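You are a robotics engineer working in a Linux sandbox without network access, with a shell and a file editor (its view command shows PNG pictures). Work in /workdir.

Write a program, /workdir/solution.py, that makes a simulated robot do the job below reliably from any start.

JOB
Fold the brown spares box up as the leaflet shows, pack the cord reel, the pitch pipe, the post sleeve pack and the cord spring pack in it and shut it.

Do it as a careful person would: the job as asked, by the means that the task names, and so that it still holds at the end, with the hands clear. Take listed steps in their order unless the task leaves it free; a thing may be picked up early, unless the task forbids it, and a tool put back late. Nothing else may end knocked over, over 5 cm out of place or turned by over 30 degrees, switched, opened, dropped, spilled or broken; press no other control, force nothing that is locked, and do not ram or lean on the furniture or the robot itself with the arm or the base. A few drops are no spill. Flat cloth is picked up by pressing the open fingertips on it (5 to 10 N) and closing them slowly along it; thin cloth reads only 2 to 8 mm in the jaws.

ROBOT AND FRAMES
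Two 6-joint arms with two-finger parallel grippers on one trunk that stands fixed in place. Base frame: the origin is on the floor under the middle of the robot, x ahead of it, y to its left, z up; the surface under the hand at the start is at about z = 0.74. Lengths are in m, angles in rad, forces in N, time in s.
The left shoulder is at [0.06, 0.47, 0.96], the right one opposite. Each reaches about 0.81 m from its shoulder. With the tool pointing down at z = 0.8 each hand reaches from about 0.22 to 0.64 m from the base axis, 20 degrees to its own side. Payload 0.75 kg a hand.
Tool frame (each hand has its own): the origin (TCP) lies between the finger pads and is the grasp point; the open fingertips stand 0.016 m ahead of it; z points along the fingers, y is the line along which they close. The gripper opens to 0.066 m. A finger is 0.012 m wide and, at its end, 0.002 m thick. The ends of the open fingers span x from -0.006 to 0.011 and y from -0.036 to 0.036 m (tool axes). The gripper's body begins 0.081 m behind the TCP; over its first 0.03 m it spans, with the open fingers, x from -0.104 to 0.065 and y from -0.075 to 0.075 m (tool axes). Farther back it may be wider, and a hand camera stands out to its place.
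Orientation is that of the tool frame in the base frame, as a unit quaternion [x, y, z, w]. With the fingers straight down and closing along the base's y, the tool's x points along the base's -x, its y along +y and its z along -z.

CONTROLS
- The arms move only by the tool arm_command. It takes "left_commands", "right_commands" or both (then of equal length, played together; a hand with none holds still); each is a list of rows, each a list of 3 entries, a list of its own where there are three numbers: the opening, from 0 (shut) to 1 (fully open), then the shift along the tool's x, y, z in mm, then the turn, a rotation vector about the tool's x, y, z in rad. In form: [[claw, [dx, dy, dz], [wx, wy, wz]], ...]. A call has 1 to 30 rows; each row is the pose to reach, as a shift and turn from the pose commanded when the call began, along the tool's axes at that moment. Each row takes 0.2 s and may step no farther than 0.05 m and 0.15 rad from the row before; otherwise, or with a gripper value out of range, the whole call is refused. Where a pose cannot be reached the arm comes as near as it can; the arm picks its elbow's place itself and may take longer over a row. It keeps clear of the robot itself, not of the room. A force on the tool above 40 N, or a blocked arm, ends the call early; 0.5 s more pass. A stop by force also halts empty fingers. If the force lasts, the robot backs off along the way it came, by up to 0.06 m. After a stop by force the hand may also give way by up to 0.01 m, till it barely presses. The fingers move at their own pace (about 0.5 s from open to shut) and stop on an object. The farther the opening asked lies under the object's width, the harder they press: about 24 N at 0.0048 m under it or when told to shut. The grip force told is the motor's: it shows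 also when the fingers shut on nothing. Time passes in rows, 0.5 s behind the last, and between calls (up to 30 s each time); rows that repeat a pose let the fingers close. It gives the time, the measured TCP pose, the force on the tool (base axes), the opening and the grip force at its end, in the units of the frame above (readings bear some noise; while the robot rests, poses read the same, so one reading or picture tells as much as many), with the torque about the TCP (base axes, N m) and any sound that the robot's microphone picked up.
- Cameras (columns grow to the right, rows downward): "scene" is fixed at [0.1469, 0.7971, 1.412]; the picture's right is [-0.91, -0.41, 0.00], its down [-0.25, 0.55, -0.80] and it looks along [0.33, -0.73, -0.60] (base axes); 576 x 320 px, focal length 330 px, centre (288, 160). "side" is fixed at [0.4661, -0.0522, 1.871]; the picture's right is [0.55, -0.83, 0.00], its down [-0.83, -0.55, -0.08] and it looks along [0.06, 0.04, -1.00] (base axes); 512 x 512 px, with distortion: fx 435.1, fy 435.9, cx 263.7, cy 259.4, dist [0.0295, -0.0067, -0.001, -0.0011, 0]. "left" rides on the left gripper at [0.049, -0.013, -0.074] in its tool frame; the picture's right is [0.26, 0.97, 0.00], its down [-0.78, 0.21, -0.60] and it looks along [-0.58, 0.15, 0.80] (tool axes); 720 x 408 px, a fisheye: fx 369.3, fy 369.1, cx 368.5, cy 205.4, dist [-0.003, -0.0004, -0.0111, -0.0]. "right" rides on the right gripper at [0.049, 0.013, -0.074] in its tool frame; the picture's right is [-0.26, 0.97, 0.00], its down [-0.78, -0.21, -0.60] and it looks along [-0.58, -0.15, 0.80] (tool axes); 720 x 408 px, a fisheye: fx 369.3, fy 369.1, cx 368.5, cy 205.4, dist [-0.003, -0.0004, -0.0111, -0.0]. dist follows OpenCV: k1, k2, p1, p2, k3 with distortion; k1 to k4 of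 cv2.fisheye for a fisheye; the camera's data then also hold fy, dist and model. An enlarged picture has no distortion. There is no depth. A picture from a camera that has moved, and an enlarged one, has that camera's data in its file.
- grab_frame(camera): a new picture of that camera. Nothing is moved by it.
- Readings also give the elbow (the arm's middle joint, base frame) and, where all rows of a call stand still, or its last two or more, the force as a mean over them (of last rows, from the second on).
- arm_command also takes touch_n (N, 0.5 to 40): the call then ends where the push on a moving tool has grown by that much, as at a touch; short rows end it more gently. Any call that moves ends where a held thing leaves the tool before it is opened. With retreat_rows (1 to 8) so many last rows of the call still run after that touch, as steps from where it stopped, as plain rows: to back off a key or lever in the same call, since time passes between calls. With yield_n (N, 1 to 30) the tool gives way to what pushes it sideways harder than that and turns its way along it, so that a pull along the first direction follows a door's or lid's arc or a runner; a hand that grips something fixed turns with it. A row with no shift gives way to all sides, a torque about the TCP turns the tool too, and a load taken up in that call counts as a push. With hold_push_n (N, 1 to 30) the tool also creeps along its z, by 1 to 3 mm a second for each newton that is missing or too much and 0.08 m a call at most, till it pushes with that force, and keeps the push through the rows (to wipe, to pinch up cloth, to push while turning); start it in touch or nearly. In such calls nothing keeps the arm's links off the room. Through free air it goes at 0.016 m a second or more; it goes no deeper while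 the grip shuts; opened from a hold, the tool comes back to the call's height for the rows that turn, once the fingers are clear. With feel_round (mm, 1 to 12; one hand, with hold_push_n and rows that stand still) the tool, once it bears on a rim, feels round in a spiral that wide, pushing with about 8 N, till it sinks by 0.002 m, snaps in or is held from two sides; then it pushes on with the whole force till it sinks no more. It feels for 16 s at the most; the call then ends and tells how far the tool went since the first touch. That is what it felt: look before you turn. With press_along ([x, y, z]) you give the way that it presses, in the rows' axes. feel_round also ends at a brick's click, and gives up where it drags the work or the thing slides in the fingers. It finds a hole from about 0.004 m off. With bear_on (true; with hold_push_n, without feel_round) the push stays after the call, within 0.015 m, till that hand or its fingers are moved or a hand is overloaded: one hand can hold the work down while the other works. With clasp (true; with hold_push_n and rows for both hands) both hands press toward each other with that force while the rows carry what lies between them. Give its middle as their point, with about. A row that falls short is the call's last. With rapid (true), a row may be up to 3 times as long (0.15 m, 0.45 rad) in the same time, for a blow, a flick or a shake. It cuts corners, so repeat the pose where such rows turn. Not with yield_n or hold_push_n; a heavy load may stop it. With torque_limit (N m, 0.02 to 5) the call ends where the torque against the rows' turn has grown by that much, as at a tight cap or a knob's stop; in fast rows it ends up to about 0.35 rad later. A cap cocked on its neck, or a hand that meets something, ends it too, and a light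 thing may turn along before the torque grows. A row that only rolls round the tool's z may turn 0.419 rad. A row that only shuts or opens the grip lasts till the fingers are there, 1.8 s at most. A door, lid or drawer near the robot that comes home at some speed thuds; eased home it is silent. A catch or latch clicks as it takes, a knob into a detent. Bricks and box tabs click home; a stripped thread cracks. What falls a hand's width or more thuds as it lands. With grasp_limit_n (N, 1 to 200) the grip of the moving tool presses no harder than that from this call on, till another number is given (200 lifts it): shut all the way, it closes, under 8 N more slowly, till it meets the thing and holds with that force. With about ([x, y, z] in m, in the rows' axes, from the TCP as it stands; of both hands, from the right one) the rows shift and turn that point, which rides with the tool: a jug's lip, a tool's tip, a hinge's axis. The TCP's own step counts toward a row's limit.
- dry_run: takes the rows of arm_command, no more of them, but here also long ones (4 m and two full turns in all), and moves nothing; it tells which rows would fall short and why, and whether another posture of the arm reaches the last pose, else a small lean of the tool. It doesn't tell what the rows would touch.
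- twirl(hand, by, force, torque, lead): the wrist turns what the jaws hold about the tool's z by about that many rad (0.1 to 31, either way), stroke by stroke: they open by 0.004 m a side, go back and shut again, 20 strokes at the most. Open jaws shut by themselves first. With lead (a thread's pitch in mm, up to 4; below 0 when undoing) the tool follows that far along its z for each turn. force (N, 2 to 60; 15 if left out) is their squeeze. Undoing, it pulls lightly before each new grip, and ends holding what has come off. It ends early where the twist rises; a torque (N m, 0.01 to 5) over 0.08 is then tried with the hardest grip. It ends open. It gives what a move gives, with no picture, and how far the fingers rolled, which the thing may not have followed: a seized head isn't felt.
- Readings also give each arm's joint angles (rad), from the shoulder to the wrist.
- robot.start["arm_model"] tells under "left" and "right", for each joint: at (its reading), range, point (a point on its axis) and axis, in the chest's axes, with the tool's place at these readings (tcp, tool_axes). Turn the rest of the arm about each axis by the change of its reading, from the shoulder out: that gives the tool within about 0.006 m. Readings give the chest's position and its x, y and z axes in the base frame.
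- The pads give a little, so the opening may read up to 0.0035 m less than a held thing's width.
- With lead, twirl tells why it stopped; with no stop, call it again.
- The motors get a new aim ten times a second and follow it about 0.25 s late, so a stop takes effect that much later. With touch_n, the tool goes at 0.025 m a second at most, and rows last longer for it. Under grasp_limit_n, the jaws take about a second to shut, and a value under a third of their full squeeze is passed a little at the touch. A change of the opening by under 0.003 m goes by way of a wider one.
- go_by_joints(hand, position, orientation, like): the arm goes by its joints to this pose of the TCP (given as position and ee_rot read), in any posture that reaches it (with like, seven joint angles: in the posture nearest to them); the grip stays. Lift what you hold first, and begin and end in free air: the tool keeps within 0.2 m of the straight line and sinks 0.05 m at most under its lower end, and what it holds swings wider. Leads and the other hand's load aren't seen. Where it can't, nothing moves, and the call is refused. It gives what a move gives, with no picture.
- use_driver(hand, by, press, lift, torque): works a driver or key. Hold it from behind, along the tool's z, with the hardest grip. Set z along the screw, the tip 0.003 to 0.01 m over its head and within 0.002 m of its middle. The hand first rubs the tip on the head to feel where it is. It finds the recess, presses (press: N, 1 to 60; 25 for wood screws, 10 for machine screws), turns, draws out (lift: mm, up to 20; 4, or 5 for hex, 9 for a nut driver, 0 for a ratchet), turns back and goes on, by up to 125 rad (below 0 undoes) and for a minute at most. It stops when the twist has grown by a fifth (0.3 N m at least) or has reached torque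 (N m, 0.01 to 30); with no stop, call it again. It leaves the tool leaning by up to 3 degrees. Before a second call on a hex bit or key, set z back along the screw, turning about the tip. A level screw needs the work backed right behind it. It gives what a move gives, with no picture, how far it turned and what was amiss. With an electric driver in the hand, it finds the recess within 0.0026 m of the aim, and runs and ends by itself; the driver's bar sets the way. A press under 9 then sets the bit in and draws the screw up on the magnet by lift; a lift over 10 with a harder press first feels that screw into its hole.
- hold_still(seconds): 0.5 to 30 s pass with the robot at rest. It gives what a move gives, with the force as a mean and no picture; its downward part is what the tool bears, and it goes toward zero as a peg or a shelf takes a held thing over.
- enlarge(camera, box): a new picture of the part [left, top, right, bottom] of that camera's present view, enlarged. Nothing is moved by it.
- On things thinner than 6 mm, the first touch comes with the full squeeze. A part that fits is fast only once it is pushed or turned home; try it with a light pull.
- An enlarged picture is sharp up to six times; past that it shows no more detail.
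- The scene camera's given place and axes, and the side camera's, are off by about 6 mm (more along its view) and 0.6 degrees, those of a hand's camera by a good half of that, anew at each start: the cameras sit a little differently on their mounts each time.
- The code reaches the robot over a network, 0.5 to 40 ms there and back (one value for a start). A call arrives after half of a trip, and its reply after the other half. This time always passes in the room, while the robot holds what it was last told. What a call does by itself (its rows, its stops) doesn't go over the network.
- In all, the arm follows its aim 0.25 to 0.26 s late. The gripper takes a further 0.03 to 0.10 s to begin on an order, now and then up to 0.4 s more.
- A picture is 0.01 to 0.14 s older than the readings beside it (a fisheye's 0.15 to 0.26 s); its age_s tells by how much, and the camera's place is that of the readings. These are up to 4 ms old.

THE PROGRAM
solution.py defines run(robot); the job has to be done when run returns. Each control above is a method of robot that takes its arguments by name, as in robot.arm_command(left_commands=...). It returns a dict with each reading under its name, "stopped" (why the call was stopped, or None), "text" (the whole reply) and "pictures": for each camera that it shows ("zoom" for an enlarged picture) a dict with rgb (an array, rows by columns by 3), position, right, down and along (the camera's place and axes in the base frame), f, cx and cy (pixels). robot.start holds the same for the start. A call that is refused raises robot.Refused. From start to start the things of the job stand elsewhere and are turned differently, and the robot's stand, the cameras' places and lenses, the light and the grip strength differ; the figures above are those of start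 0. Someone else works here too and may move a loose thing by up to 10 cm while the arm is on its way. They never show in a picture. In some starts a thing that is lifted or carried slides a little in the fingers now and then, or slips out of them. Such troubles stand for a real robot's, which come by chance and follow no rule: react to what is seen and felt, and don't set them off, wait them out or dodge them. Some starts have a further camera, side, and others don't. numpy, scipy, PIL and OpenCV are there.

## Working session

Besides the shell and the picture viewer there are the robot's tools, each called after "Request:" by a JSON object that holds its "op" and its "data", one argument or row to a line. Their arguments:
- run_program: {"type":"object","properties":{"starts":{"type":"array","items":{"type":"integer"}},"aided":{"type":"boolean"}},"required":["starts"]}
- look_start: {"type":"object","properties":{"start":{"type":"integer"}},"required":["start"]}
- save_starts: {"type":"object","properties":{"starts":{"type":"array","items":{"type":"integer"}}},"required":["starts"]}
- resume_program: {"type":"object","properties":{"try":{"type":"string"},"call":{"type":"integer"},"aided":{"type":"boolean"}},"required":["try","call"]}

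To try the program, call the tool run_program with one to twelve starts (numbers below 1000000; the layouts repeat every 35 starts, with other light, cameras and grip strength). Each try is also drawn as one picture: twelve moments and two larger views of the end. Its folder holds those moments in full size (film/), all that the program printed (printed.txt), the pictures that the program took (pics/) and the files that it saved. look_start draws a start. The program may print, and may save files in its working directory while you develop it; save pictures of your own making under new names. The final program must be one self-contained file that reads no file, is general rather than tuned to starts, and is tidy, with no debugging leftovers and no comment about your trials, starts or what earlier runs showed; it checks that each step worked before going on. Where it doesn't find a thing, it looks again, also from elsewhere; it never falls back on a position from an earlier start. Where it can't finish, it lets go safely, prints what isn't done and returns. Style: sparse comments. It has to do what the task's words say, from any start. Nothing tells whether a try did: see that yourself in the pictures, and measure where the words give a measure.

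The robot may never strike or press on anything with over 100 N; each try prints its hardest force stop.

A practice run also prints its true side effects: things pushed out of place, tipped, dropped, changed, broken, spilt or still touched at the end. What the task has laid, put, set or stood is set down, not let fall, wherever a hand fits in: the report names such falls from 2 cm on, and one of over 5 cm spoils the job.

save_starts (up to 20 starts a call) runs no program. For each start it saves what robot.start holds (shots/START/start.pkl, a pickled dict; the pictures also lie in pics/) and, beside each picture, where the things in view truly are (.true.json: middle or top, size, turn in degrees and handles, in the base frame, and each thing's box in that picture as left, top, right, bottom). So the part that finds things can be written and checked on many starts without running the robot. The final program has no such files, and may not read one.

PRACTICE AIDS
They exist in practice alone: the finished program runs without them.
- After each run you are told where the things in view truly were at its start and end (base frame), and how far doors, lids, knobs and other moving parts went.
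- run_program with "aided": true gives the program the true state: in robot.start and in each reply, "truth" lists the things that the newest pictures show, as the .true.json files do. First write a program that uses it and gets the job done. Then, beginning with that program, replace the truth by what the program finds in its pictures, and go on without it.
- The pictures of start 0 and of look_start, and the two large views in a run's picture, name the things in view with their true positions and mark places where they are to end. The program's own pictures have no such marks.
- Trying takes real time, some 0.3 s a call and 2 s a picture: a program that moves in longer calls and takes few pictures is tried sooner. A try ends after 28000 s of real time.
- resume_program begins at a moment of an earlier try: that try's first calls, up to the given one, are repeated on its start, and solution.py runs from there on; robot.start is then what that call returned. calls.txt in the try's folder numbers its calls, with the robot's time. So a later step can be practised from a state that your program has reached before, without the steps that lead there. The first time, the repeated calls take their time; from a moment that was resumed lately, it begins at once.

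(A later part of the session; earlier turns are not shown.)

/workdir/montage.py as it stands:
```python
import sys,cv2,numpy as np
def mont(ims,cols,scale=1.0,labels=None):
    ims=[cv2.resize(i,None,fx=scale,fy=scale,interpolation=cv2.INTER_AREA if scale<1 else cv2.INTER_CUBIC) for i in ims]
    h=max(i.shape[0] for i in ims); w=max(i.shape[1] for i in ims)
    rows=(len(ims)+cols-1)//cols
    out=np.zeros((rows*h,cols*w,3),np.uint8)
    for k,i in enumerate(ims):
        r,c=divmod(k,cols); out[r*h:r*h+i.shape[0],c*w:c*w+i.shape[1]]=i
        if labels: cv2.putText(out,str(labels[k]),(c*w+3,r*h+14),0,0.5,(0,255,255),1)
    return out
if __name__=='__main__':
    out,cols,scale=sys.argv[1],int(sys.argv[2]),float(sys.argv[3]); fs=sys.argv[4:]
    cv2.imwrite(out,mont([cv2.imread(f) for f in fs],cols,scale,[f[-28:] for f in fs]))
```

```bash
cd /workdir; cat src/c_view.py src/e_fold.py
```

```text
# ---------------------------------------------------------------- cameras

class View:
    def __init__(self, picture, arm, name):
        self.name, self.arm, self.data = name, arm, picture
        self.rgb = picture['rgb']
        u, _, vt = np.linalg.svd(np.column_stack([picture['right'], picture['down'], picture['along']]))
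        self.told = A(picture['position'], float), u @ vt
        self.mount_error = np.zeros(6)
        if arm is not None:
            self.motors, self.load = arm.motors.copy(), arm.load(arm.motors)
            p, R = arm.chain(self.motors)[:2]
            self.mount = R.T @ (self.told[0] - p), R.T @ self.told[1]
        self.place(None)
        image = cv2.GaussianBlur(self.rgb.astype(np.float32), (0, 0), 0.6)
        self.red, self.bright = image[..., 0], image.max(2)
        self.warm = np.log((image[..., 0] + 3) / (image[..., 1] + 3))

    def pose_with(self, errors):
        if self.arm is None:
            errors = self.mount_error if errors is None else errors
            return self.told[0] + errors[:3], rot(errors[3:]) @ self.told[1]
        errors = self.arm.errors if errors is None else errors
        p, R = self.arm.chain(self.motors + self.arm.offset(self.motors, errors, self.load))[:2]
        return p + R @ (self.mount[0] + errors[10:13]), R @ rot(errors[13:16]) @ self.mount[1]

    def place(self, errors):
        self.p, self.R = self.pose_with(errors)

    def project(self, points, pose=None):
        p, R = (self.p, self.R) if pose is None else pose
        v = (points - p) @ R
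        x, y, z = v[..., 0], v[..., 1], v[..., 2]
        d, model = self.data, self.data.get('model')
        if model == 'fisheye':
            r = np.hypot(x, y) + 1e-12
            t = np.minimum(np.arctan2(r, z), 1.35)
            k = d['dist']
            scale = t * (1 + t ** 2 * (k[0] + t ** 2 * (k[1] + t ** 2 * (k[2] + t ** 2 * k[3])))) / r
            x, y = x * scale, y * scale
        else:
            z = np.maximum(z, 1e-3)
            x, y = np.clip(x / z, -3, 3), np.clip(y / z, -3, 3)
            if model == 'radial':
                k1, k2, p1, p2, k3 = d['dist']
                r2 = np.minimum(x * x + y * y, 2.5)
                scale = 1 + r2 * (k1 + r2 * (k2 + r2 * k3))
                x, y = (x * scale + 2 * p1 * x * y + p2 * (r2 + 2 * x * x),
                        y * scale + p1 * (r2 + 2 * y * y) + 2 * p2 * x * y)
        return np.stack([d['f'] * x + d['cx'], d.get('fy', d['f']) * y + d['cy']], -1)

    @staticmethod
    def sample(image, uv):
        return map_coordinates(image, [uv[..., 1], uv[..., 0]], order=1, cval=np.nan)


HALF_OUTLINE = [(0, -193.3), (35.8, -193.3), (37.9, -196.1), (68.8, -196.1), (70.8, -193.3), (90.7, -193.3),
                (93.6, -137.8), (97.8, -137.8), (99.7, -142.3), (135.4, -142.3), (145.3, -122.3), (145.3, -83.4),
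                (147.3, -83.4), (147.3, 83.4), (145.3, 83.4), (145.3, 121.5), (135.4, 141.2), (99.7, 141.2),
                (96.2, 137.8), (92, 138.5), (92.3, 144), (100.1, 145.2), (109, 151.2), (117.2, 160.5),
                (126.1, 173.9), (134.5, 190.6), (134.5, 276.5), (92, 293.3), (92, 300.3), (86.6, 300.3),
                (75, 342.5), (0, 342.5)]
OUTLINE = A(HALF_OUTLINE + [(-x, y) for x, y in HALF_OUTLINE[::-1]]) * MM


def outline_samples(step=0.006):
    points, normals = [], []
    for a, b in zip(OUTLINE[:-1], OUTLINE[1:]):
        length = np.linalg.norm(b - a)
        n = int(length / step + 0.5) if length > 0.009 else 0
        for k in range(n):
            points.append([*(a + (b - a) * (k + 0.5) / n), CARD])
            normals.append([(b - a)[1] / length, -(b - a)[0] / length, 0])
    return A(points), A(normals)


def placed(pose, points):
    """Box axes to base frame; pose is x, y and yaw."""
    return np.asarray(points) @ rot_z(pose[2]).T + [pose[0], pose[1], TABLE]


def find_outline(view, points, normals, reach):
    """Searches across the expected outline for the step from card to table."""
    uv = view.project(points)
    along = view.project(points + np.cross(Z, normals) * MM) - uv
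    n = along[:, ::-1] * [1, -1] / (np.linalg.norm(along, axis=1)[:, None] + 1e-9)
    n *= np.sign(np.sum(n * (view.project(points + normals * MM) - uv), 1))[:, None]
    s = np.arange(-reach - 8, reach + 8.1, 0.5)
    line = uv[:, None] + n[:, None] * s[None, :, None]
    warm, bright, red = (view.sample(image, line) for image in (view.warm, view.bright, view.red))
    k = np.arange(16, len(s) - 16)
    likely = (warm[:, k - 6] > 0.05) & (warm[:, k + 14] < warm[:, k - 6] - 0.25) & (warm[:, k + 14] < -0.05)
    likely &= (bright[:, k - 6] > 60) & (bright[:, k + 14] > 0.3 * bright[:, k - 6])
    score = np.nan_to_num(red[:, k - 2] - red[:, k + 2])
    best = (score * likely).argmax(1)
    i = np.flatnonzero(((score * likely).max(1) > 12) & (best > 0) & (best < len(k) - 1))
    a, b, c = (score[i, best[i] + d] for d in (-1, 0, 1))
    shift = s[k][best[i]] + np.clip(0.25 * (a - c) / (a - 2 * b + c - 1e-9), -0.5, 0.5)
    return i, uv[i] + n[i] * shift[:, None], n[i]


def gauss_newton(residuals, x, spread, scale, rounds=4):
    """Robust fit; spread is the standard deviation of a zero-mean prior on x."""
    for _ in range(rounds):
        r = residuals(x)
        J = np.column_stack([(residuals(x + d) - r) / 1e-5 for d in np.eye(len(x)) * 1e-5])
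        w = 1 / (1 + (r / scale) ** 2) / scale ** 2
        H = J.T @ (J * w[:, None]) + np.diag(1 / spread ** 2)
        x = x - np.linalg.solve(H, J.T @ (w * r) + x / spread ** 2)
    return x, H


ARM_SPREAD = A([0.015] * 3 + [0.03] * 3 + [0.002, 0.003, 0.005, 0.005] + [0.003] * 3 + [0.007] * 3)
MOUNT_SPREAD = A([0.008] * 3 + [0.01] * 3)


def calibrate(rig, views, pose):
    """Fits the blank's place and the errors of joints and cameras to the outline in all views."""
    points, normals = outline_samples()
    names = sorted({v.name for v in views})
    by_hand = {v.name: v.arm is not None for v in views}
    spread = np.concatenate([[0.05, 0.05, 0.2]] + [ARM_SPREAD if by_hand[n] else MOUNT_SPREAD for n in names])
    ends = np.cumsum([3] + [16 if by_hand[n] else 6 for n in names])
    part = {n: slice(a, b) for n, a, b in zip(names, ends, ends[1:])}
    x = np.zeros(len(spread))
    for reach in (40, 30, 20, 12, 6, 4):
        at = pose + x[:3]
        found = []
        for v in views:
            v.place(x[part[v.name]])
            found.append(find_outline(v, placed(at, points), normals @ rot_z(at[2]).T,
                                      reach if v.arm else max(4, reach // 3)))

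        def residuals(x):
            world = placed(pose + x[:3], points)
            return np.concatenate([np.sum((v.project(world[i], v.pose_with(x[part[v.name]])) - uv) * n, 1)
                                   for v, (i, uv, n) in zip(views, found)])
        x = gauss_newton(residuals, x, spread, max(1.0, reach / 5), 2)[0]
    for arm in rig.arms:
        if arm.name in part:
            arm.errors = x[part[arm.name]].copy()
            arm.aim_q = arm.aim_q + arm.offset(arm.aim_q)
            arm.aim = arm.tip(arm.aim_q)
    rig.mount_errors = {n: x[part[n]] for n in names if not by_hand[n]}
    for v in views:
        v.place(x[part[v.name]])
    return pose + x[:3], np.median(np.abs(residuals(x))), [len(f[0]) for f in found]


# ---------------------------------------------------------------- folding

def mirrored(half):
    return half + [(-x, y) for x, y in half[::-1]]


# parent, a point of the crease, the way out from it, and the outline, all on the flat blank
PANELS = {
    'base': (None, None, None, mirrored([(96.5, -86.6), (96.5, 86.6)])),
    'front_wall': ('base', (0, -86.6), (0, -1), mirrored([(97.8, -137.5), (97.8, -86.6)])),
    'wall_top': ('front_wall', (0, -137.5), (0, -1), mirrored([(93.6, -144.3), (93.6, -137.5)])),
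    'inner_wall': ('wall_top', (0, -144.3), (0, -1), mirrored([(90.7, -193.3), (93.3, -144.3)])),
    'back_wall': ('base', (0, 86.6), (0, 1), mirrored([(96.5, 86.6), (96.2, 137.5)])),
    'lid': ('back_wall', (0, 137.5), (0, 1), mirrored([(92, 137.5), (92, 300.5)])),
    'flap': ('lid', (0, 300.5), (0, 1), mirrored([(86.6, 300.5), (75, 342.5)])),
}
SIDES = {1: 'far', -1: 'near'}
for _s, _name in SIDES.items():
    for _part, _parent, _crease, _out, _outline in (
            ('side', 'base', (96.5, 0), (1, 0), [(96.5, -83.3), (147.3, -83.3), (147.3, 83.3), (96.5, 83.3)]),
            ('front_ear', _name + '_side', (0, -83.3), (0, -1),
             [(99.7, -142.3), (135.4, -142.3), (145.3, -122.3), (145.3, -83.3), (99.7, -83.3)]),
            ('back_ear', _name + '_side', (0, 83.3), (0, 1),
             [(99.7, 83.3), (145.3, 83.3), (145.3, 121.5), (135.4, 141.2), (99.7, 141.2)]),
            ('wing', 'lid', (92, 0), (1, 0),
             [(92, 144), (100.1, 145.2), (109, 151.2), (117.2, 160.5), (134.5, 190.6), (134.5, 276.5), (92, 293.3)])):
        PANELS[f'{_name}_{_part}'] = (_parent, A(_crease) * [_s, 1], A(_out) * [_s, 1], (A(_outline) * [_s, 1])[::_s])


class Box:
    """Box axes, in mm: x towards the side that starts far from the robot, y towards the lid, z up from the table."""

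    def __init__(self, pose, mirror=None, angles=None):
        self.pose = A(pose, float)
        self.mirror = mirror or (1 if np.cos(pose[2]) > 0 else -1)
        self.angles = dict(angles or {})

    def along(self, x, y, z=0.0):
        return rot_z(self.pose[2]) @ [self.mirror * x, y, z]

    def at(self, x, y, z=0.0):
        return A([*self.pose[:2], TABLE]) + self.along(x, y, z) * MM

    def local(self, p):
        return (p - self.at(0, 0)) @ rot_z(self.pose[2]) * [self.mirror, 1, 1] / MM

    def bent(self, **angles):
        return Box(self.pose, self.mirror, {**self.angles, **angles})

    def placing(self, panel):
        """The matrix and shift that take points of the flat blank to the base frame."""
        parent, crease, out, _ = PANELS[panel]
        if parent is None:
            return rot_z(self.pose[2]) * [self.mirror, 1, 1] * MM, self.at(0, 0)
        M, shift = self.placing(parent)
        turn, crease = rot(A([out[1], -out[0], 0]) * rad(self.angles.get(panel, 0))), A([*crease, 1.5])
        return M @ turn, shift + M @ (crease - turn @ crease)

    def on(self, panel, x, y, z=1.5):
        M, shift = self.placing(panel)
        return M @ [x, y, z] + shift

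    def way(self, panel, x, y, z=0.0):
        return unit(self.placing(panel)[0] @ [x, y, z])

    def leaning(self, heading, lean, roll=0.0):
        way = self.along(np.cos(rad(heading)), np.sin(rad(heading)))
        return leaning(np.degrees(np.arctan2(way[1], way[0])), lean, roll * self.mirror)

    def moved_to(self, x, y, turn):
        """Its pose at x, with y counted towards the front wall and the far side turned that way by turn."""
        return Box([x, -self.mirror * y, (0 if self.mirror > 0 else np.pi) - self.mirror * rad(turn)], self.mirror, self.angles)


def easier_roll(arm, path):
    """Of the two ways to hold the jaws, the sign that leaves the wrist more room along path(sign)."""
    def strain(sign):
        joints = [arm.solve(g.p, g.R) for g in path(sign)]
        if any(q is None for q in joints) or np.abs(np.diff(joints, axis=0)).max(initial=0) > 2.5:
            return 9
        return max(abs(q[5]) for q in joints)
    return min((1, -1), key=strain)


def tip_extent(R, way):
    return 0.006 * abs(way @ R[:, 0]) + 0.002 * abs(way @ R[:, 1])


def touching_with(R, way, p):
    """Where the tip is when its corner that is foremost along way is at p."""
    return p - R[:, :2] @ (np.sign(way @ R[:, :2]) * [0.006, 0.0015])


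def standing(p, R):
    """Where the tip is when its lowest corner is at p."""
    return p + Z * tip_extent(R, Z)


def reaching(arm, points, least=0):
    """The most upright hand that reaches all the points."""
    way = np.mean(points, 0) - arm.shoulder
    for lean in range(least, 50, 5):
        R = leaning(np.degrees(np.arctan2(way[1], way[0])), lean)
        joints = [arm.solve(p + Z * up, R) for p in points for up in (0, 0.1)]
        if all(q is not None and q[2] > 0.7 for q in joints):
            return R
    raise Failed(f'the {arm.name} hand does not reach {points[0].round(3)}')


class Hook:
    """A hand whose fingers close across a crease. Places are those of the outer finger's pad, from the crease."""

    def __init__(self, arm, crease, out, slant, lean, length):
        self.arm, self.crease, self.out, self.slant = arm, crease, out, slant
        self.roll = {}
        for self.sign in (1, -1):
            self.lean(lean)
            q = arm.solve(self.at(length, 0).p, self.R)
            self.roll[self.sign] = 9 if q is None else abs(q[5])
        self.sign = min(self.roll, key=self.roll.get)
        self.lean(lean)

    def lean(self, degrees):
        self.R = rot(cross(self.out, Z) * -rad(degrees)) @ frame(self.slant - Z, self.out * self.sign)

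    def at(self, outward, up, opening=66, force=None):
        pad = standing(self.crease + (self.out * outward + Z * up) * MM, self.R)
        return Goal(pad - self.R[:, 1] * self.sign * opening * MM / 2, self.R, opening / 66, force)

    def measured(self):
        p, R = self.arm.pose
        pad = p + R[:, 1] * self.sign * self.arm.width / 2 - Z * tip_extent(R, Z) - self.crease
        return pad @ self.out / MM, pad[2] / MM


class Folder:
    def __init__(self, rig, box):
        self.rig, self.box = rig, box
        self.front, self.back = (rig.right, rig.left) if box.mirror > 0 else (rig.left, rig.right)

    def press(self, spots, force):
        """Sets shut fingertips on the card."""
        self.rig.move({a: [Goal(standing(p, a.aim[1])), Goal(force=-Z * force)] for a, p in spots.items()},
                      speed=0.05, wait=1)

    def drag(self, to, spots):
        box, rig = self.box, self.rig
        hands = dict(zip((self.front, self.back), spots))
        turns = {a: reaching(a, [box.at(*s, 3), to.at(*s, 3)], 10) for a, s in hands.items()}
        rig.travel({a: Goal(box.at(*s, 20), turns[a], 0) for a, s in hands.items()})
        self.press({a: box.at(*s, 3) for a, s in hands.items()}, 5)
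        change = to.pose - box.pose
        change[2] = wrap(change[2])
        steps = [Box(box.pose + change * s) for s in np.linspace(0, 1, 5)[1:]]
        rig.move({a: [Goal(standing(b.at(*s, 3), turns[a])) for b in steps] for a, s in hands.items()}, speed=0.06)
        rig.rise(*hands)
        self.box = to

    def hold(self, arm, spot, heading, lean):
        """The goal above the spot where a hand will hold the card down."""
        self.holder, self.spot = arm, self.box.at(*spot, 3)
        return {arm: Goal(self.spot + Z * 0.015, self.box.leaning(heading, lean), 0)}

    def bear(self, force=10, against=0):
        return [Goal(standing(self.spot, self.holder.aim[1]), force=against - Z * force)]

    def start_side(self, side):
        """Pinches a back ear across its width, one finger in the slit, and turns the side up enough to leave a gap."""
        box, rig, arm = self.box, self.rig, self.back
< truncated lines 319-349 >
...ut), box.along(*slant), 10, length)
        rig.travel({arm: hook.at(length + 7, 20), **holding})
        rig.settle(*rig.arms)

        def behind(angle, r, force):
            c, s = np.cos(rad(angle)), np.sin(rad(angle))
            return hook.at(r * c + 1.5 * s, r * s + 1.5 - 1.5 * c, force=force * (Z * c - hook.out * s))

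        push = -hook.out * 5
        path = [hook.at(length + 7, 1.5), hook.at(length - 1, 1.5, force=push)]
        rig.move({arm: path, self.holder: self.bear(0) + self.bear(13, -push / 2)}, speed=0.04)
        path = [hook.at(length * np.cos(rad(a)) - 1, length * np.sin(rad(a)) - low, force=push + Z) for a, low in ((20, 7), (35, 8), (50, 10))]
        rig.move({arm: path}, speed=0.04)
        self.note('50', arm)
        path = [behind(angle, length - 12, 4) for angle in range(70, top, 15)] + [behind(top, length - 12, force)]
        rig.move({arm: path, self.holder: self.bear(13, -push / 2) * 4 + self.bear(10)}, speed=0.06, wait=int(seconds * 5))
        self.note('top', arm)
        rig.move({arm: [behind(angle, length - 10, 0) for angle in (140, 120, 100, 75)]}, speed=0.1)
        rig.rise(*rig.arms)

    def fold_ear(self, side, end, holding, gap=24, seconds=5):
        """Turns an ear round its corner and pinches it towards its wall."""
        box, rig = self.box, self.rig
        arm = self.back if end > 0 else self.front
        hook = Hook(arm, box.at(side * 96.5, end * 83.3), box.along(side, 0), box.along(0, -end * (0.65 + 0.15 * end)), 0, 0)

        def goals(*places):
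            path = [hook.at(outer, 8, opening) for outer, _, opening in places]
            return [Goal(g.p + box.along(0, end * place[1]) * MM, g.R, g.grip) for g, place in zip(path, places)]

        rig.travel({arm: goals((44, 36, 66))[0], **holding})
        rig.move({self.holder: self.bear(0) + self.bear(7)}, speed=0.05)
        rig.move({arm: goals((0, 42, 66), (-25, 36, 66), (-40, 18, 66), (-42, -7, 66))}, speed=0.06, wait=2)
        self.note('105', arm)
        rig.move({arm: goals((-40, 62, 66), (8, 62, 50))}, speed=0.1)
        self.note('back', arm)
        rig.move({arm: goals((8, 0, 48), (6, -15, 40), (4, -28, 32), (2, -36, gap))}, speed=0.06, wait=int(seconds * 5) + 1)
        self.note('pinch', arm)
        rig.move({arm: goals((5, -25, 36), (8, 0, 48), (8, 30, 48))}, speed=0.1)
        rig.rise(arm)

    def roll_front(self, x=55):
        """Lifts the tray by a side to get under the front panel, then raises it and rolls the inner wall over the ears."""
        box, rig, arm = self.box, self.rig, self.front
        hook = Hook(arm, box.at(x, -86.6), box.along(0, -1), 0 * Z, 45, 107)
        wall = Hook(self.back, box.at(96.5, 35), box.along(1, 0), box.along(0, -0.8), 0, 0)

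        def way(degrees):
            return A([np.cos(rad(degrees)), np.sin(rad(degrees))])

        def inner(wall, top, roll, s):
            return A([0, 1.5]) + 50.9 * way(wall) + 6.8 * way(wall + top) + s * way(wall + roll) + 1.5 * way(wall + roll - 90)

        def behind(wall, top, roll, opening):
            tip = inner(wall, top, roll, 49) - 12 * way(max(wall + roll, 66))
            return hook.at(*(tip - opening * way(135)), opening)

        def astride(top, roll, lean, s):
            tip, across = inner(90, top, roll, s), way(-lean)
            corner = A([1.5, 53.5]) - tip
            opening = max((1.5 - tip[0]) / across[0], corner @ across - 0.08 * corner @ way(90 - lean))
            hook.lean(lean)
            return hook.at(*(tip + across * opening), opening, -Z * 3)

        rig.travel({arm: hook.at(122, 12, 0), self.back: wall.at(15, 28, 30)})
        rig.settle(*rig.arms)
        rig.move({self.back: [wall.at(1.5, 28, 0)]}, wait=3)
        rig.move({self.back: [wall.at(1.5, 62, 0)]}, speed=0.05, wait=1)
        rig.move({arm: [hook.at(116, 7, 0), hook.at(100, 7, 0)]}, speed=0.05)
        self.note('under', arm)
        rig.move({arm: [behind(13, 4, 6, 0), behind(20, 6, 10, 0)], self.back: [wall.at(1.5, 40, 0), wall.at(1.5, 28, 0, -Z * 4)]}, speed=0.04)
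        rig.move({arm: [behind(34, 9, 16, 0), behind(50, 10, 17, 0), behind(70, 10, 17, 20), behind(90, 10, 17, 40)]}, speed=0.05)
        self.note(17, arm)
        rig.move({arm: [behind(90, 35, 45, 52), behind(90, 62, 72, 60)]}, speed=0.05)
        self.note(72, arm)
        for top, roll, lean, s in (85, 96, 32, 40), (96, 120, 18, 43), (96, 140, 5, 45), (96, 155, -2, 46):
            rig.move({arm: [astride(top, roll, lean, s)]}, speed=0.05)
            self.note(roll, arm)
        hook.lean(-5)
        rig.move({arm: [hook.at(1.5, 11, 27, 0 * Z)]}, speed=0.05)
        hook.lean(3)
        rig.move({arm: [Goal(grip=0), Goal(hook.at(1.5, 11, 10).p, hook.R)]}, speed=0.03, wait=2)
        self.note('squeezed', arm)
        for k in range(3):
            rig.move({arm: [Goal()]}, wait=3)
            self.note('more', arm)
            if arm.width < 0.0105:
                break
        hook.lean(-6)
        rig.move({arm: [Goal(R=hook.R), Goal(force=-Z * 6)]}, speed=0.03, wait=2)
        self.note('rocked', arm)
        rig.move({arm: [hook.at(8, 14, 24, 0 * Z)], self.back: [wall.at(12, 28, 24, 0 * Z)]}, wait=3)
        self.note('open', arm)
        rig.rise(*rig.arms)

    def press_tabs(self):
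        box, rig, arm = self.box, self.rig, self.front
        top = box.at(0, -81, 54)
        hook = Hook(arm, top, box.along(1, 0), 0 * Z, 0, 0)
        rig.travel({arm: Goal(top + Z * 0.012, hook.R, 0.6)})
        rig.settle(arm)
        for force in 6, 12, 18:
            rig.move({arm: [Goal(top, force=-Z * force)]}, speed=0.04, wait=3)
            self.note(f'press {force}', arm)
            if rig.clicks:
                break
        rig.rise(arm)

    def take_side(self):
        """The front hand takes the far side between its jaws, pointing to the lid, and bears down on it."""
        box, rig, arm = self.box, self.rig, self.front
        wall = Hook(arm, box.at(96.5, -36), box.along(1, 0), box.along(0, 0.5), 0, 0)
        rig.travel({arm: wall.at(17, 26, 34)})
        rig.settle(arm)
        rig.move({arm: [wall.at(1.5, 26, 0)]}, wait=3)
        self.grasp = arm.aim
        self.note('side taken', arm)

    def slide(self, to, force=5):
        """Moves the tray over the table by the side that the front hand holds."""
        box, (p, R) = self.box, self.grasp
        change = to.pose - box.pose
        change[2] = wrap(change[2])
        path = []
        for s in np.linspace(0, 1, 7)[1:]:
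            turn = rot_z(change[2] * s)
            path.append(Goal(box.at(0, 0) + np.r_[change[:2] * s, 0] + turn @ (p - box.at(0, 0)), turn @ R, force=0 * Z))
        self.rig.move({self.front: path + [Goal(force=-Z * force)]}, speed=0.1, wait=1, carrying=True)
        self.grasp, self.box = self.front.aim, Box(to.pose, box.mirror, box.angles)

    def raise_lid(self, x=58):
        """Tips the tray to get a finger under the flap, then pushes the lid over till the back wall stands."""
        box, rig, arm = self.box, self.rig, self.back
        hook = Hook(arm, box.at(x, 86.6), box.along(0, 1), 0 * Z, 45, 256)

        def tipped(degrees, force=0):
            edge, turn = box.at(-98, 0), rot(cross(box.along(1, 0), Z) * rad(degrees))
            return Goal(edge + turn @ (self.grasp[0] - edge), turn @ self.grasp[1], force=-Z * force)

        def behind(wall, lid, y, lean, clear=0):
            hook.lean(lean)
            return Goal(box.bent(back_wall=wall, lid=lid).on('lid', x, y, -3 - clear), hook.R, 0, 0 * Z)

        rig.travel({arm: hook.at(272, 22, 0)})
        rig.move({self.front: [tipped(8), tipped(16)]}, speed=0.06, wait=1)
        self.note('tipped', self.front, pic=True)
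        rig.move({arm: [hook.at(246, 20, 0), hook.at(241, 42, 0)]}, speed=0.06)
        rig.move({arm: [behind(10, 6, 329, 45, 12), behind(18, 12, 329, 45, 8)], self.front: [tipped(8), tipped(0, 5)]}, speed=0.06)
        self.note('under', arm, pic=True)
        stages = [behind(28, 19, 326, 45, 3), behind(40, 29, 324, 48), behind(51, 38, 325, 52), behind(61, 46, 327, 55)]
        rig.move({arm: stages}, speed=0.1, wait=30)
        self.note('steep', arm, shape=box.bent(back_wall=61, lid=46))
        rig.move({arm: stages[-2::-1] + [behind(20, 14, 326, 45), behind(20, 14, 365, 45)]})
        self.note('rest', arm, pic=True, shape=box.bent(back_wall=26, lid=21))
        rig.move({arm: [hook.at(235, 20, 0), hook.at(60, 18, 0)]}, speed=0.1)
        self.note('low', arm, pic=True, shape=box.bent(back_wall=40, lid=35))
        rig.move({arm: [behind(48, 0, 120, 45), behind(62, 0, 125, 45), behind(77, 0, 127, 45), behind(91, 0, 128, 45), Goal(force=box.along(0, -8))]},
                 speed=0.05, wait=35)
        self.note('holder', self.front)
        self.note('up', arm, pic=True, shape=box.bent(back_wall=90, lid=27, flap=3))
        rig.move({arm: [behind(70, 0, 127, 45), hook.at(45, 28, 0), hook.at(130, 40, 0), hook.at(170, 150, 0)]})
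        self.note('rest', arm, pic=True, shape=box.bent(back_wall=52, lid=25))
        self.box = box.bent(back_wall=46, lid=29)

    def bend(self, panel, spot, pointing, stages, seconds, rest, away, slack=0):
        """Pinches a panel of the raised lid and turns it about its crease through the stages (hinge angles)."""
        box, rig, arm = self.box, self.rig, self.back

        def holding(b, sign, grip=0, back=0):
            R = frame(b.way(panel, *pointing), b.way(panel, 0, 0, sign))
            return Goal(b.on(panel, *spot) - R[:, 2] * back * MM, R, grip)

        shapes = [box.bent(**stage) for stage in stages]
        sign = easier_roll(arm, lambda sign: [holding(b, sign) for b in [box] + shapes])
        rig.swing({arm: holding(box, sign, 1, 75)})
        rig.move({arm: [holding(box, sign, 1)]})
        self.note('before', arm, shape=box)
        rig.move({arm: [Goal(grip=0)]}, wait=4)
        self.note('pinched', arm)
        rig.move({arm: [holding(b, sign) for b in shapes]}, speed=0.08, wait=int(seconds * 5))
        self.note('bent', arm, pic=True, shape=shapes[-1])
        self.box = box.bent(**{panel: rest})
        back = [holding(b, sign) for b in shapes[-2::-1] if b.angles[panel] > rest + 10]
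        eased = holding(self.box.bent(lid=box.angles['lid'] - slack), sign)
        rig.move({arm: back + [eased]}, speed=0.1)
        rig.move({arm: [Goal(grip=0.5)]}, wait=2)
        rig.move({arm: [Goal(holding(self.box, sign, back=back_off).p) for back_off in (0, away)]})
        self.note('free', arm, shape=self.box)

    def bend_wing(self, side):
        wing = SIDES[side] + '_wing'
        self.bend(wing, (side * 125, 263), (-side * 0.5, -1), [{wing: a} for a in (25, 50, 75, 95, 115, 135, 147, 158)], 8, 92, 70)

    def bend_flap(self):
        wall, lid = self.box.angles['back_wall'], self.box.angles['lid']
        stages = [dict(flap=a, back_wall=wall - low * 0.1, lid=lid - low * 0.9) for a, low in ((25, 4), (50, 10), (75, 17), (97, 23), (118, 29))]
        self.bend('flap', (-40, 316), (0.5, -1), stages, 4, 65, 42, 20)

    def lower_lid(self):
        """Pushes the lid over close to its crease, so that the back wall stands before the wings pass the ears."""
        box, rig = self.box, self.rig
        stop = Hook(self.front, box.at(0, -88), box.along(0, -1), 0 * Z, 52, 0)
        push = Hook(self.back, box.at(0, 88), box.along(0, 1), 0 * Z, 50, 0)

        def pushing(wall, lid, up, force):
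            shape = box.bent(back_wall=wall, lid=lid)
            return Goal(shape.on('lid', 0, 137.5 + up, 0), push.R, 0, shape.way('lid', 0, 0, 1) * force)

        rig.swing({self.back: push.at(220, 250, 0)})
        rig.travel({self.front: stop.at(12, 30, 0), self.back: push.at(170, 45, 0)})
        rig.settle(*rig.arms)
        rig.move({self.front: [stop.at(2, 30, 0)], self.back: [push.at(65, 45, 0)]}, speed=0.1)
        self.note('behind', self.back, pic=True, shape=box)
        for wall, lid, up, force in (52, 32, 17, 1), (68, 37, 17, 2), (85, 41, 17, 3), (90, 45, 18, 4), (90, 54, 25, 4), (90, 62, 34, 3.5):
            rig.move({self.back: [pushing(wall, lid, up, force)], self.front: [Goal(force=box.along(0, 0.7 * force))]}, speed=0.05)
            self.note(f'{wall} {lid}', self.back, shape=box.bent(back_wall=wall, lid=lid))
        self.note('stop', self.front, pic=True)
        self.box = box.bent(back_wall=90, lid=62)

    def tuck_flap(self):
        """One jaw takes the lid over while the other turns the flap in; the second hand backs the box."""
        box, rig, arm = self.box, self.rig, self.front
        tuck = Hook(arm, box.at(0, -88), box.along(0, -1), 0 * Z, 15, 0)
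        stop = Hook(self.back, box.at(0, 88), box.along(0, 1), 0 * Z, 50, 0)

        def on_lid(lid, behind, lean, opening, force):
            _, y, z = box.local(box.bent(lid=lid).on('lid', 0, 300.5 - behind, 0))
            tuck.lean(lean)
            return tuck.at(opening * np.cos(rad(lean)) - 88 - y, z - opening * np.sin(rad(lean)), opening, force)

        def astride(lid, flap, push=0, down=0):
            lean = max(6, lid - 63)
            across, deep = 37 * np.cos(rad(lean + 90 - lid)), 37 * np.sin(rad(lean + 90 - lid))
            ahead = ((deep - 1.5) * np.cos(rad(flap)) + 1.5) / np.sin(rad(flap))
            return on_lid(lid, across - ahead, lean, 37, box.along(0, push, -down))

        rig.move({arm: [Goal(force=0 * Z), tuck.at(45, 40, 0), tuck.at(40, 170, 37), on_lid(48, 14, 6, 37, 0 * Z)]})
        rig.move({arm: [on_lid(51, 14, 6, 37, 0 * Z)]}, speed=0.06)
        rig.settle(arm, within=0.002)
        self.note('above', arm, pic=True, shape=box)
        rig.move({arm: [on_lid(60, 15, 6, 37, 0 * Z), astride(69, 55, 0, 0.5)]}, speed=0.06)
        self.note('caught', arm, pic=True)
        rig.move({self.back: [stop.at(-20, 85, 0, 0 * Z), stop.at(14, 62, 0), stop.at(10, 45, 0), stop.at(-1, 45, 0)]}, speed=0.08)
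        self.note('backed', self.back)
        for lid, flap, force in (70, 85, 2.5), (70, 106, 4.5), (75, 108, 4.5), (80.5, 104, 4):
            rig.move({arm: [astride(lid, flap, force, 1)], self.back: [Goal(force=box.along(0, -force))]}, speed=0.04)
            self.note(f'{lid} {flap}', arm)
        rig.make_up(arm, -Z)
        self.note('deep', arm, pic=True)
        self.note('stop', self.back)
        down = -arm.force[2]
        rig.move({arm: [astride(80.5, 88, 0, down)], self.back: [Goal(force=0 * Z)]}, speed=0.02)
        self.note('eased', arm, pic=True)
        self.note('stop', self.back)
        rig.move({arm: [on_lid(83, 30, 0, 37, -Z * down)]}, speed=0.03)
        self.note('turned', arm, pic=True)
        rig.move({arm: [on_lid(90.5, 33, -5, 37, -Z * (down + 1))]}, speed=0.03)
        rig.make_up(arm, -Z)
        rig.move({arm: [Goal()]}, wait=40)
        self.note('pressed', arm, pic=True)
        rig.move({arm: [on_lid(80, 33, -5, 37, 0 * Z)], self.back: [stop.at(12, 46, 0)]}, speed=0.04)
        self.note('free', arm, pic=True)
        rig.rise(*rig.arms, height=0.12)
```

```bash
cd /workdir; sed -n 165,205p src/e_fold.py; cat src/f_pack.py; cat dev/devlib.py; cat dev/layouts.py
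```

```text
        return [Goal(standing(self.spot, self.holder.aim[1]), force=against - Z * force)]

    def start_side(self, side):
        """Pinches a back ear across its width, one finger in the slit, and turns the side up enough to leave a gap."""
        box, rig, arm = self.box, self.rig, self.back
        hook = Hook(arm, box.at(side * 96.5, 109), box.along(side, 0), box.along(0, -0.45 - 0.25 * side), 6.5, 50)
        rig.travel({arm: hook.at(55, 12, 52), **self.hold(self.front, (side * 55, -45), 90, 35)})
        rig.settle(*rig.arms)
        rig.move({arm: [hook.at(55, 0, 45.8, -Z)], self.holder: self.bear(0) + self.bear(9)}, speed=0.03, wait=1, grasp_limit_n=30)
        self.note('down', arm, None)
        rig.move({arm: [hook.at(48, 0, 45.8, -Z - hook.out * 5)]}, speed=0.03, wait=1)
        self.note('edge', arm, None)
        hook.lean(-1)
        rig.move({arm: [hook.at(48.5, 0, 45.8, -Z * 3 - hook.out * 2)]}, speed=0.03, wait=1)
        self.note('level', arm, None)
        hook.lean(0)
        held = hook.at(48.8, 0, 45.6)
        rig.go(arm, held.p, held.R, 39 / 66, -Z * 2, wait=3)
        self.note('shut', arm, None)

        def rolled(degrees, opening):
            at, turn = box.at(side * 96.5, 0, 1.5), rot(cross(hook.out, Z) * rad(degrees))
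            return Goal(at + turn @ (held.p - at), turn @ held.R, opening / 66, 0 * Z)

        rig.move({arm: [rolled(5, 39)]}, speed=0.02)
        rig.move({arm: [rolled(17, 39), rolled(29, 39)]}, speed=0.05, wait=5)
        self.note('rolled', arm)
        rig.move({arm: [rolled(20, 39), rolled(11, 39)]}, speed=0.06)
        rig.move({arm: [rolled(11, 48.5)]}, wait=2, grasp_limit_n=200)
        rig.go(arm, arm.aim[0] + Z * 0.015, speed=0.05)
        rig.rise(*rig.arms)

    def fold_over(self, arm, hinge, out, length, slant, holding, top=175, seconds=0, force=4):
        """Hooks a panel that stands a little off the table and lays it over, while the other hand holds the card down."""
        box, rig = self.box, self.rig
        hook = Hook(arm, box.at(*hinge), box.along(*out), box.along(*slant), 10, length)
        rig.travel({arm: hook.at(length + 7, 20), **holding})
        rig.settle(*rig.arms)

        def behind(angle, r, force):
            c, s = np.cos(rad(angle)), np.sin(rad(angle))
# ---------------------------------------------------------------- packing

class Item:
    def __init__(self, name, size, round):
        self.name, self.size, self.round = name, A(size) * MM, round
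        self.p, self.yaw = None, 0.0


class Packer:
    def __init__(self, rig):
        self.rig = rig

    def put(self, item, box, slot):
        rig = self.rig
        arm = rig.left if item.p[1] > 0 else rig.right
        side = np.sign(arm.side * box.along(1, 0)[1])
        to = box.at(side * 43, slot * 34, 3)
        across = box.along(1, 0) if item.round else box.along(0, 1)
        down = frame(-Z, across)
        down = max((down, down * [-1, -1, 1]), key=lambda R: R[:, 0] @ (box.along(0, 1) - Y * arm.side))
        way = item.p - arm.shoulder
        up = leaning(np.degrees(np.arctan2(way[1], way[0])), 0, 60 * arm.side) if item.round else frame(-Z, rot_z(item.yaw)[:, 1])
        up = min((up, up * [-1, -1, 1]), key=lambda R: abs(arm.solve(item.p, R)[5] - 0.5 * arm.solve(to, down)[5]) if arm.solve(item.p, R) is not None else 9)
        low = Z * 0.006
        rig.travel({arm: Goal(item.p + Z * 0.035, up, 1)}, height=0.12)
        rig.settle(arm)
        rig.go(arm, item.p + low, speed=0.06)
        rig.go(arm, grip=0, wait=4)
        print('grip', item.name, arm.width)
        rig.go(arm, item.p + low + Z * 0.065, speed=0.1, carrying=True)
        rig.move({arm: [Goal(to + low + Z * 0.062, down)]}, carrying=True)
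        rig.settle(arm)
        rig.go(arm, to + low, force=-Z, speed=0.06, carrying=True, wait=1)
        print('down', arm.width, box.local(arm.pose[0]))
        rig.go(arm, grip=(item.size[1] + 0.008) / FULL_OPEN, force=0 * Z, wait=3)
        rig.rise(arm, height=0.12)
import glob,sys,pickle,time,os
exec(''.join(open(f).read() for f in sorted(glob.glob('/workdir/src/*.py'))))
np.set_printoptions(precision=4,suppress=True,linewidth=170)
class Spy:
    """wraps the robot: counts calls, keeps the truth"""
    def __init__(s,robot,n=0): s.r=robot; s.start=robot.start; s.Refused=robot.Refused; s.n=n; s.truth={}; s.fresh=set(); s.note(robot.start)
    def note(s,r):
        if r.get('truth'): s.fresh=set()
        for t in r.get('truth') or []:
            k=t['name'].replace('brown spares box ',''); s.truth[k]=t; s.fresh.add(k)
        for l in r.get('text','').split('\n'):
            if not(l.startswith(('left','right','clock','chest','taken','stops so far')) and 'short' not in l or 'times; it has' in l): print('   >>',s.n,l[:250])
        if 'clock' in r: s.clock=r['clock']
    def __getattr__(s,name):
        def f(**k):
            s.n+=1; r=getattr(s.r,name)(**k); s.note(r); return r
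        return f
SHORT={'right side':'RS','left side':'LS','right front ear':'RFE','left front ear':'LFE','right back ear':'RBE','left back ear':'LBE','front wall':'FW','wall top':'WT','inner wall':'IW','back wall':'BW','lid':'LID','lid flap':'FL','right lid wing':'RW','left lid wing':'LW'}
def true_pose(rig):
    T=rig.robot.truth; t=T['brown spares box']; yaw=rad(t['yaw'])
    ks=[k for k in('lid flap','lid','back wall','front wall') if k in rig.robot.fresh and abs(T[k]['pivot'][2]-0.7415)<0.002]
    if ks:
        k=ks[0]; d=(A(T[k]['pivot'])-t['centre'])*(-1 if k=='front wall' else 1); y2=np.arctan2(d[1],d[0])-np.pi/2
        if abs(wrap(y2-yaw))<rad(0.8): yaw+=np.clip(wrap(y2-yaw),-rad(0.5),rad(0.5))
    return A([*t['centre'][:2],yaw])
def state(rig,tag='',cam='scene'):
    if cam: rig.call('grab_frame',camera=cam)
    T=rig.robot.truth
    if not T: return
    t=T['brown spares box']
    print(f'[{rig.robot.n}] {tag} |',' '.join(f"{s}={T[k]['now']:.1f}" for k,s in SHORT.items() if k in rig.robot.fresh and (abs(T[k]["now"])>=0.5 or k.endswith("side"))),'| box',t['centre'],t['yaw'],t['tilt'])
def show(rig,a,tag='',box=None):
    p,R=a.pose; e=p-a.aim[0]; o=p*1000; F=a.felt
    if box is not None: B=rot_z(box[2]); o=(p-[box[0],box[1],TABLE])@B*1000; e=e@B; F=F@B
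    print(f'  {tag} {a.name} p',o.round(1),'err',(e*1000).round(1),'deg',np.degrees(log_rot(R@a.aim[1].T)).round(1),'F',F.round(0),'w %.1f'%(a.width*1000))
def save(rig,name,**extra):
    r=rig.robot; rig.robot=None; rp=getattr(rig,'reply',None); rig.reply=None
    pickle.dump((rig,r.n,r.truth,extra),open(name+'.pkl','wb')); rig.robot=r; rig.reply=rp; print('saved',name,'at call',r.n)
def restore(robot,path):
    rig,n,truth,extra=pickle.load(open(path,'rb')); rig.robot=Spy(robot,n); rig.__dict__.setdefault('clicks',0); rig.robot.truth={**truth,**rig.robot.truth}; return rig,extra
def quiet(): sys.stdout=open('log.txt','w',buffering=1)
def zoom(rig,p,size=0.3,cam='side'):
    d=rig.cams[cam]; v=View(d,None,cam); uv=v.project(A(p)); r=size/2*d['f']/np.linalg.norm(A(p)-v.p)
    h,w=d['rgb'].shape[:2]
    return rig.look(cam,[int(max(0,uv[0]-r)),int(max(0,uv[1]-r)),int(min(w,uv[0]+r)),int(min(h,uv[1]+r))])
def quick_cal(rig,pose):
    views=[]
    for dx,dy,z,head,lean,roll in((0.33,0.16,0.95,0,0,0),(0.30,0.17,0.88,-40,25,20),(0.42,0.20,0.92,-90,5,0),(0.45,0.2,0.86,-100,30,-25),(0.40,0.17,0.93,-30,10,100),(0.36,0.15,0.84,-30,0,-20)):
        rig.move({a:[Goal(A([dx,dy*a.side+pose[1]*0.3,z]),leaning(head*a.side,lean,roll*a.side),1)] for a in rig.arms},wait=2)
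        views+=[rig.look(a.name) for a in rig.arms]
    views+=[rig.look(c) for c in rig.cams]
    t=time.time(); out=calibrate(rig,views,pose); print('cal',out,pose,time.time()-t)
    for a in rig.arms: print((a.errors*1000).round(1))
    return out[0]
def begin(robot):
    quiet(); rig=Rig(Spy(robot)); rig.cams={c:p for c,p in robot.start['pictures'].items() if c in('scene','side')}
    return rig
def _note(self,tag,arm,cam='side',pic=False,shape=None):
    box=self.box; p=box.local(arm.pose[0]); e=p-box.local(arm.aim[0])
    print(f'  {tag}: p',p.round(1),'err',e.round(1),'F',(box.local(box.at(0,0)+arm.felt*MM)).round(0),'w %.1f N %.0f'%(arm.width*1000,arm.squeeze),end=' ')
    if pic: zoom(self.rig,arm.pose[0],0.3,'scene')
    state(self.rig,'',cam)
Folder.note=_note
def _sync(self,cam='side'):
    state(self.rig,'sync',cam); ang=true_angles(self.rig,self.box.mirror,True); T=self.rig.robot.truth; fr=self.rig.robot.fresh
    box=Box(true_pose(self.rig),self.box.mirror,{**self.box.angles,**ang})
    for k,n in(('lid flap','flap'),('lid','lid'),('left lid wing','lid'),('right lid wing','lid')):
        if k in fr and not('back wall' in fr and 'lid' in fr) and box.angles.get('lid',0)>3:
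            if k=='lid': y,z=box.local(A(T[k]['pivot']))[1:]; box=box.bent(back_wall=np.degrees(np.arctan2(z-1.5,y-86.6)))
            elif k=='lid flap' and 'lid' not in fr:
                P=A(T[k]['pivot']); r=least_squares(lambda a:(box.bent(back_wall=a[0],lid=a[1]).on('lid',0,300.5)-P)*1000,[box.angles['back_wall'],box.angles['lid']]).x
                box=box.bent(back_wall=r[0],lid=r[1])
    self.box=box; print('     model',{k:round(box.angles.get(k,0),1) for k in('back_wall','lid','flap','far_wing','near_wing')})
Folder.sync=_sync

def _grid(x,y,z,step=14):
    ax=[np.linspace(a,b,max(2,int(np.ceil((b-a)/step))+1)) for a,b in(x,y,z)]
    P=np.stack(np.meshgrid(*ax,indexing='ij'),-1); m=np.ones(P.shape[:3],bool); m[1:-1,1:-1,1:-1]=False
    return P[m]*MM
BODY=np.vstack([_grid((-25,22),(-75,75),(-130,-97)),_grid((-107,-55),(-22,22),(-145,-105)),_grid((-55,-25),(-15,15),(-150,-120)),_grid((27,62),(-30,30),(-125,-88)),_grid((-28,25),(-30,30),(-235,-130),20)])
def hand_cloud(arm,q,grip):
    p,R=arm.tip(q); o=grip*33; F=[]
    for d in(0,12,25,40,55,75,97):
        w=6+min(d,60)*0.3; t=2+min(d,75)*0.38
        for s in(-1,1):
            for x in(-w,0,w):
                F+=[(x,s*(o+d*0.08),-d),(x,s*(o+t),-d)]
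    P=np.vstack([A(F)*MM,BODY])@R.T+p
    pts=arm.chain(q)[2]; e,w=pts[2],pts[3]; ax=unit(w-e); u=unit(cross(ax,Z)); v=cross(ax,u)
    fore=A([e+(w-e)*s+0.035*(u*np.cos(a)+v*np.sin(a)) for s in np.linspace(0,1.08,12) for a in np.arange(6)*np.pi/3])
    return np.vstack([P,fore])
from scipy.spatial import cKDTree
_play=Rig.play
def _watched(self,rows,**k):
    w=self.__dict__.setdefault('watch',{})
    for i in range(len(next(iter(rows.values())))):
        C={a:hand_cloud(a,rows[a][i][4],rows[a][i][2]) if a in rows else hand_cloud(a,a.aim_q,a.grip) for a in self.arms}
        d=cKDTree(C[self.left]).query(C[self.right],distance_upper_bound=0.1)[0].min()
        P=np.vstack(list(C.values()))
        plat=np.hypot(np.maximum(P[:,0]-0.18,0),np.maximum(P[:,2]-0.833,0)).min()
        foot=(P[:,0]-(P[:,2]-TABLE)*0.45)[np.abs(P[:,1])<0.4].max(initial=0)
        low=min(c[84:,2].min() for c in C.values())-TABLE
        for key,val in(('hands',d),('plat',plat),('-foot',-foot),('body z',low),('elbow',min(rows[a][i][4][2] for a in rows)/1e3*100),('q4',min(rows[a][i][4][4] for a in rows)/10)):
            w[key]=min(w.get(key,9),val)
    return _play(self,rows,**k)
if 'WATCH' not in os.environ or os.environ['WATCH']=='1': Rig.play=_watched
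def watch(rig,tag=''):
    print('  watch',tag,{k:round(float(v)*1000) for k,v in rig.__dict__.get('watch',{}).items()}); rig.watch={}
class Fake:
    Refused=RuntimeError
    def __init__(s):
        s.arms={n:Arm(n) for n in('left','right')}; s.cmd={}; s.g={}; s.truth={}; s.n=0; s.t=0
        for n,a in s.arms.items():
            R=leaning(-30*a.side,0); s.cmd[n]=(A([0.33,0.25*a.side,0.9]),R); s.g[n]=1
        s.start=s.reply()
    def reply(s):
        r={'stopped':None,'text':''}
        for n,a in s.arms.items():
            p,R=s.cmd[n]; q=a.solve(p+R@TIP,R)
            if q is None: q=s.__dict__[n]
            s.__dict__[n]=q; j=np.insert(q*a.signs,2,0)
            r.update({n+'_position':p,n+'_ee_rot':Rotation.from_matrix(R).as_quat(),n+'_joint angles':j,n+'_grip_width':s.g[n]*0.066,n+'_contact_force':[0,0,0]})
        return r
    def arm_command(s,**k):
        s.n+=1
        for n in s.arms:
            if n+'_commands' in k:
                rows=k[n+'_commands']; g,d,w=rows[-1]; p,R=s.cmd[n]; s.cmd[n]=(p+R@A(d)*MM,R@rot(w)); s.g[n]=g
        s.t+=0.5+0.2*len(rows)
        return s.reply()
    def hold_still(s,seconds): s.t+=seconds; return s.reply()
def fake(x=0.39,y=0.10,turn=0):
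    rig=Rig(Fake()); rig.settle=lambda *a,**k:None
    f=Folder(rig,Box([0,0,np.pi]).moved_to(x,y,turn)); f.note=lambda *a,**k:None; f.sync=lambda *a,**k:None
    return rig,f
def closeup(rig,cam,p,px=60):
    v=rig.look(cam) if cam not in rig.__dict__.setdefault('_v',{}) else rig._v[cam]
    rig._v[cam]=v; arm=v.arm
    v.motors,v.load=arm.motors.copy(),arm.load(arm.motors); v.place(None)
    u,w=v.project(A(p)); return rig.look(cam,[int(max(0,u-px)),int(max(0,w-px*0.6)),int(min(720,u+px)),int(min(408,w+px*0.6))])

def true_angles(rig,mirror,fresh=False):
    out={}
    for k,t in rig.robot.truth.items():
        if k in SHORT and (not fresh or k in rig.robot.fresh):
            n=k.replace('lid wing','wing').replace('lid flap','flap').replace('right','far' if mirror>0 else 'near').replace('left','near' if mirror>0 else 'far').replace(' ','_')
            out[n]=t['now']
    return out
def box_cloud(box,step=6):
    P={}
    for n,(_,_,_,o) in PANELS.items():
        o=A(o,np.float32); g=np.stack(np.meshgrid(np.arange(o[:,0].min(),o[:,0].max()+step,step),np.arange(o[:,1].min(),o[:,1].max()+step,step)),-1).reshape(-1,2)
        g=A([q for q in g if cv2.pointPolygonTest(o,(float(q[0]),float(q[1])),True)>-1.5]); M,t=box.placing(n)
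        P[n]=np.c_[g,np.full(len(g),1.5)]@M.T+t
    return P
def near_box(rig,box):
    P=box_cloud(box); out=[]
    for a in rig.arms:
        C=hand_cloud(a,a.aim_q,a.grip)[36:]; T=cKDTree(C)
        d,n=min((T.query(p)[0].min(),n) for n,p in P.items()); out.append(f'{a.name}:{n} {d*1000:.0f}')
    return ' '.join(out)
TRAY={**{f'{s}_{p}':90 for s in('far','near') for p in('side','front_ear','back_ear')},'front_wall':90,'wall_top':90,'inner_wall':90}

ITEMS=[('cord reel',(50,50,22),True),('pitch pipe',(53,53,18),True),('post sleeve pack',(70,42,20),False),('cord spring pack',(62,36,18),False)]
def true_items(T):
    out=[]
    for n,sz,r in ITEMS:
        i=Item(n,sz,r); i.p=A([*T[n]['centre'][:2],TABLE]); i.yaw=rad(T[n]['yaw']); out.append(i)
    return out
def park_arm(rig,*arms):
    rig.rise(*arms,height=0.15); rig.swing({a:Goal(A([0.32,0.33*a.side,0.93]),leaning(-25*a.side,0)) for a in arms})
import sys; sys.path.insert(0,'/workdir/dev'); sys.path.insert(0,'/workdir')
from devlib import *
import json,cam
from montage import mont
ims=[];L={}
for s in range(35):
    th={}
    for f in glob.glob(f'/workdir/shots/{s}/pics/*.true.json'):
        for t in json.load(open(f))['things']: th[t['name']]=t
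    c=cam.load(f'/workdir/shots/{s}/pics/000_side.png')
    res=0.004
    im=cam.ortho(c,(0,0),-np.pi/2,(-0.65,0.65),(0.1,0.85),res,0.74)[:,:,::-1].copy()
    px=lambda p:np.stack([(-p[...,1]+0.65)/res,(0.85-p[...,0])/res],-1)
    b=th['brown spares box']; m=1 if abs(b['yaw'])>90 else -1
    pose=A([0.39,0.10*m,np.pi*(m>0)])
    cv2.polylines(im,[px(placed(pose,np.c_[OUTLINE,0*OUTLINE[:,0]])).astype(np.int32)],True,(255,255,0),1)
    for n,col in(('cord reel',(0,0,0)),('pitch pipe',(0,0,255)),('post sleeve pack',(0,255,255)),('cord spring pack',(255,0,0))):
        if n in th: cv2.circle(im,tuple(px(A(th[n]['centre'])).astype(int)),8,col,1)
    ims.append(im); L[s]=th
pickle.dump(L,open('/workdir/dev/layouts.pkl','wb'))
cv2.imwrite('/workdir/v/m.png',mont(ims,5,1,list(range(35))))
```

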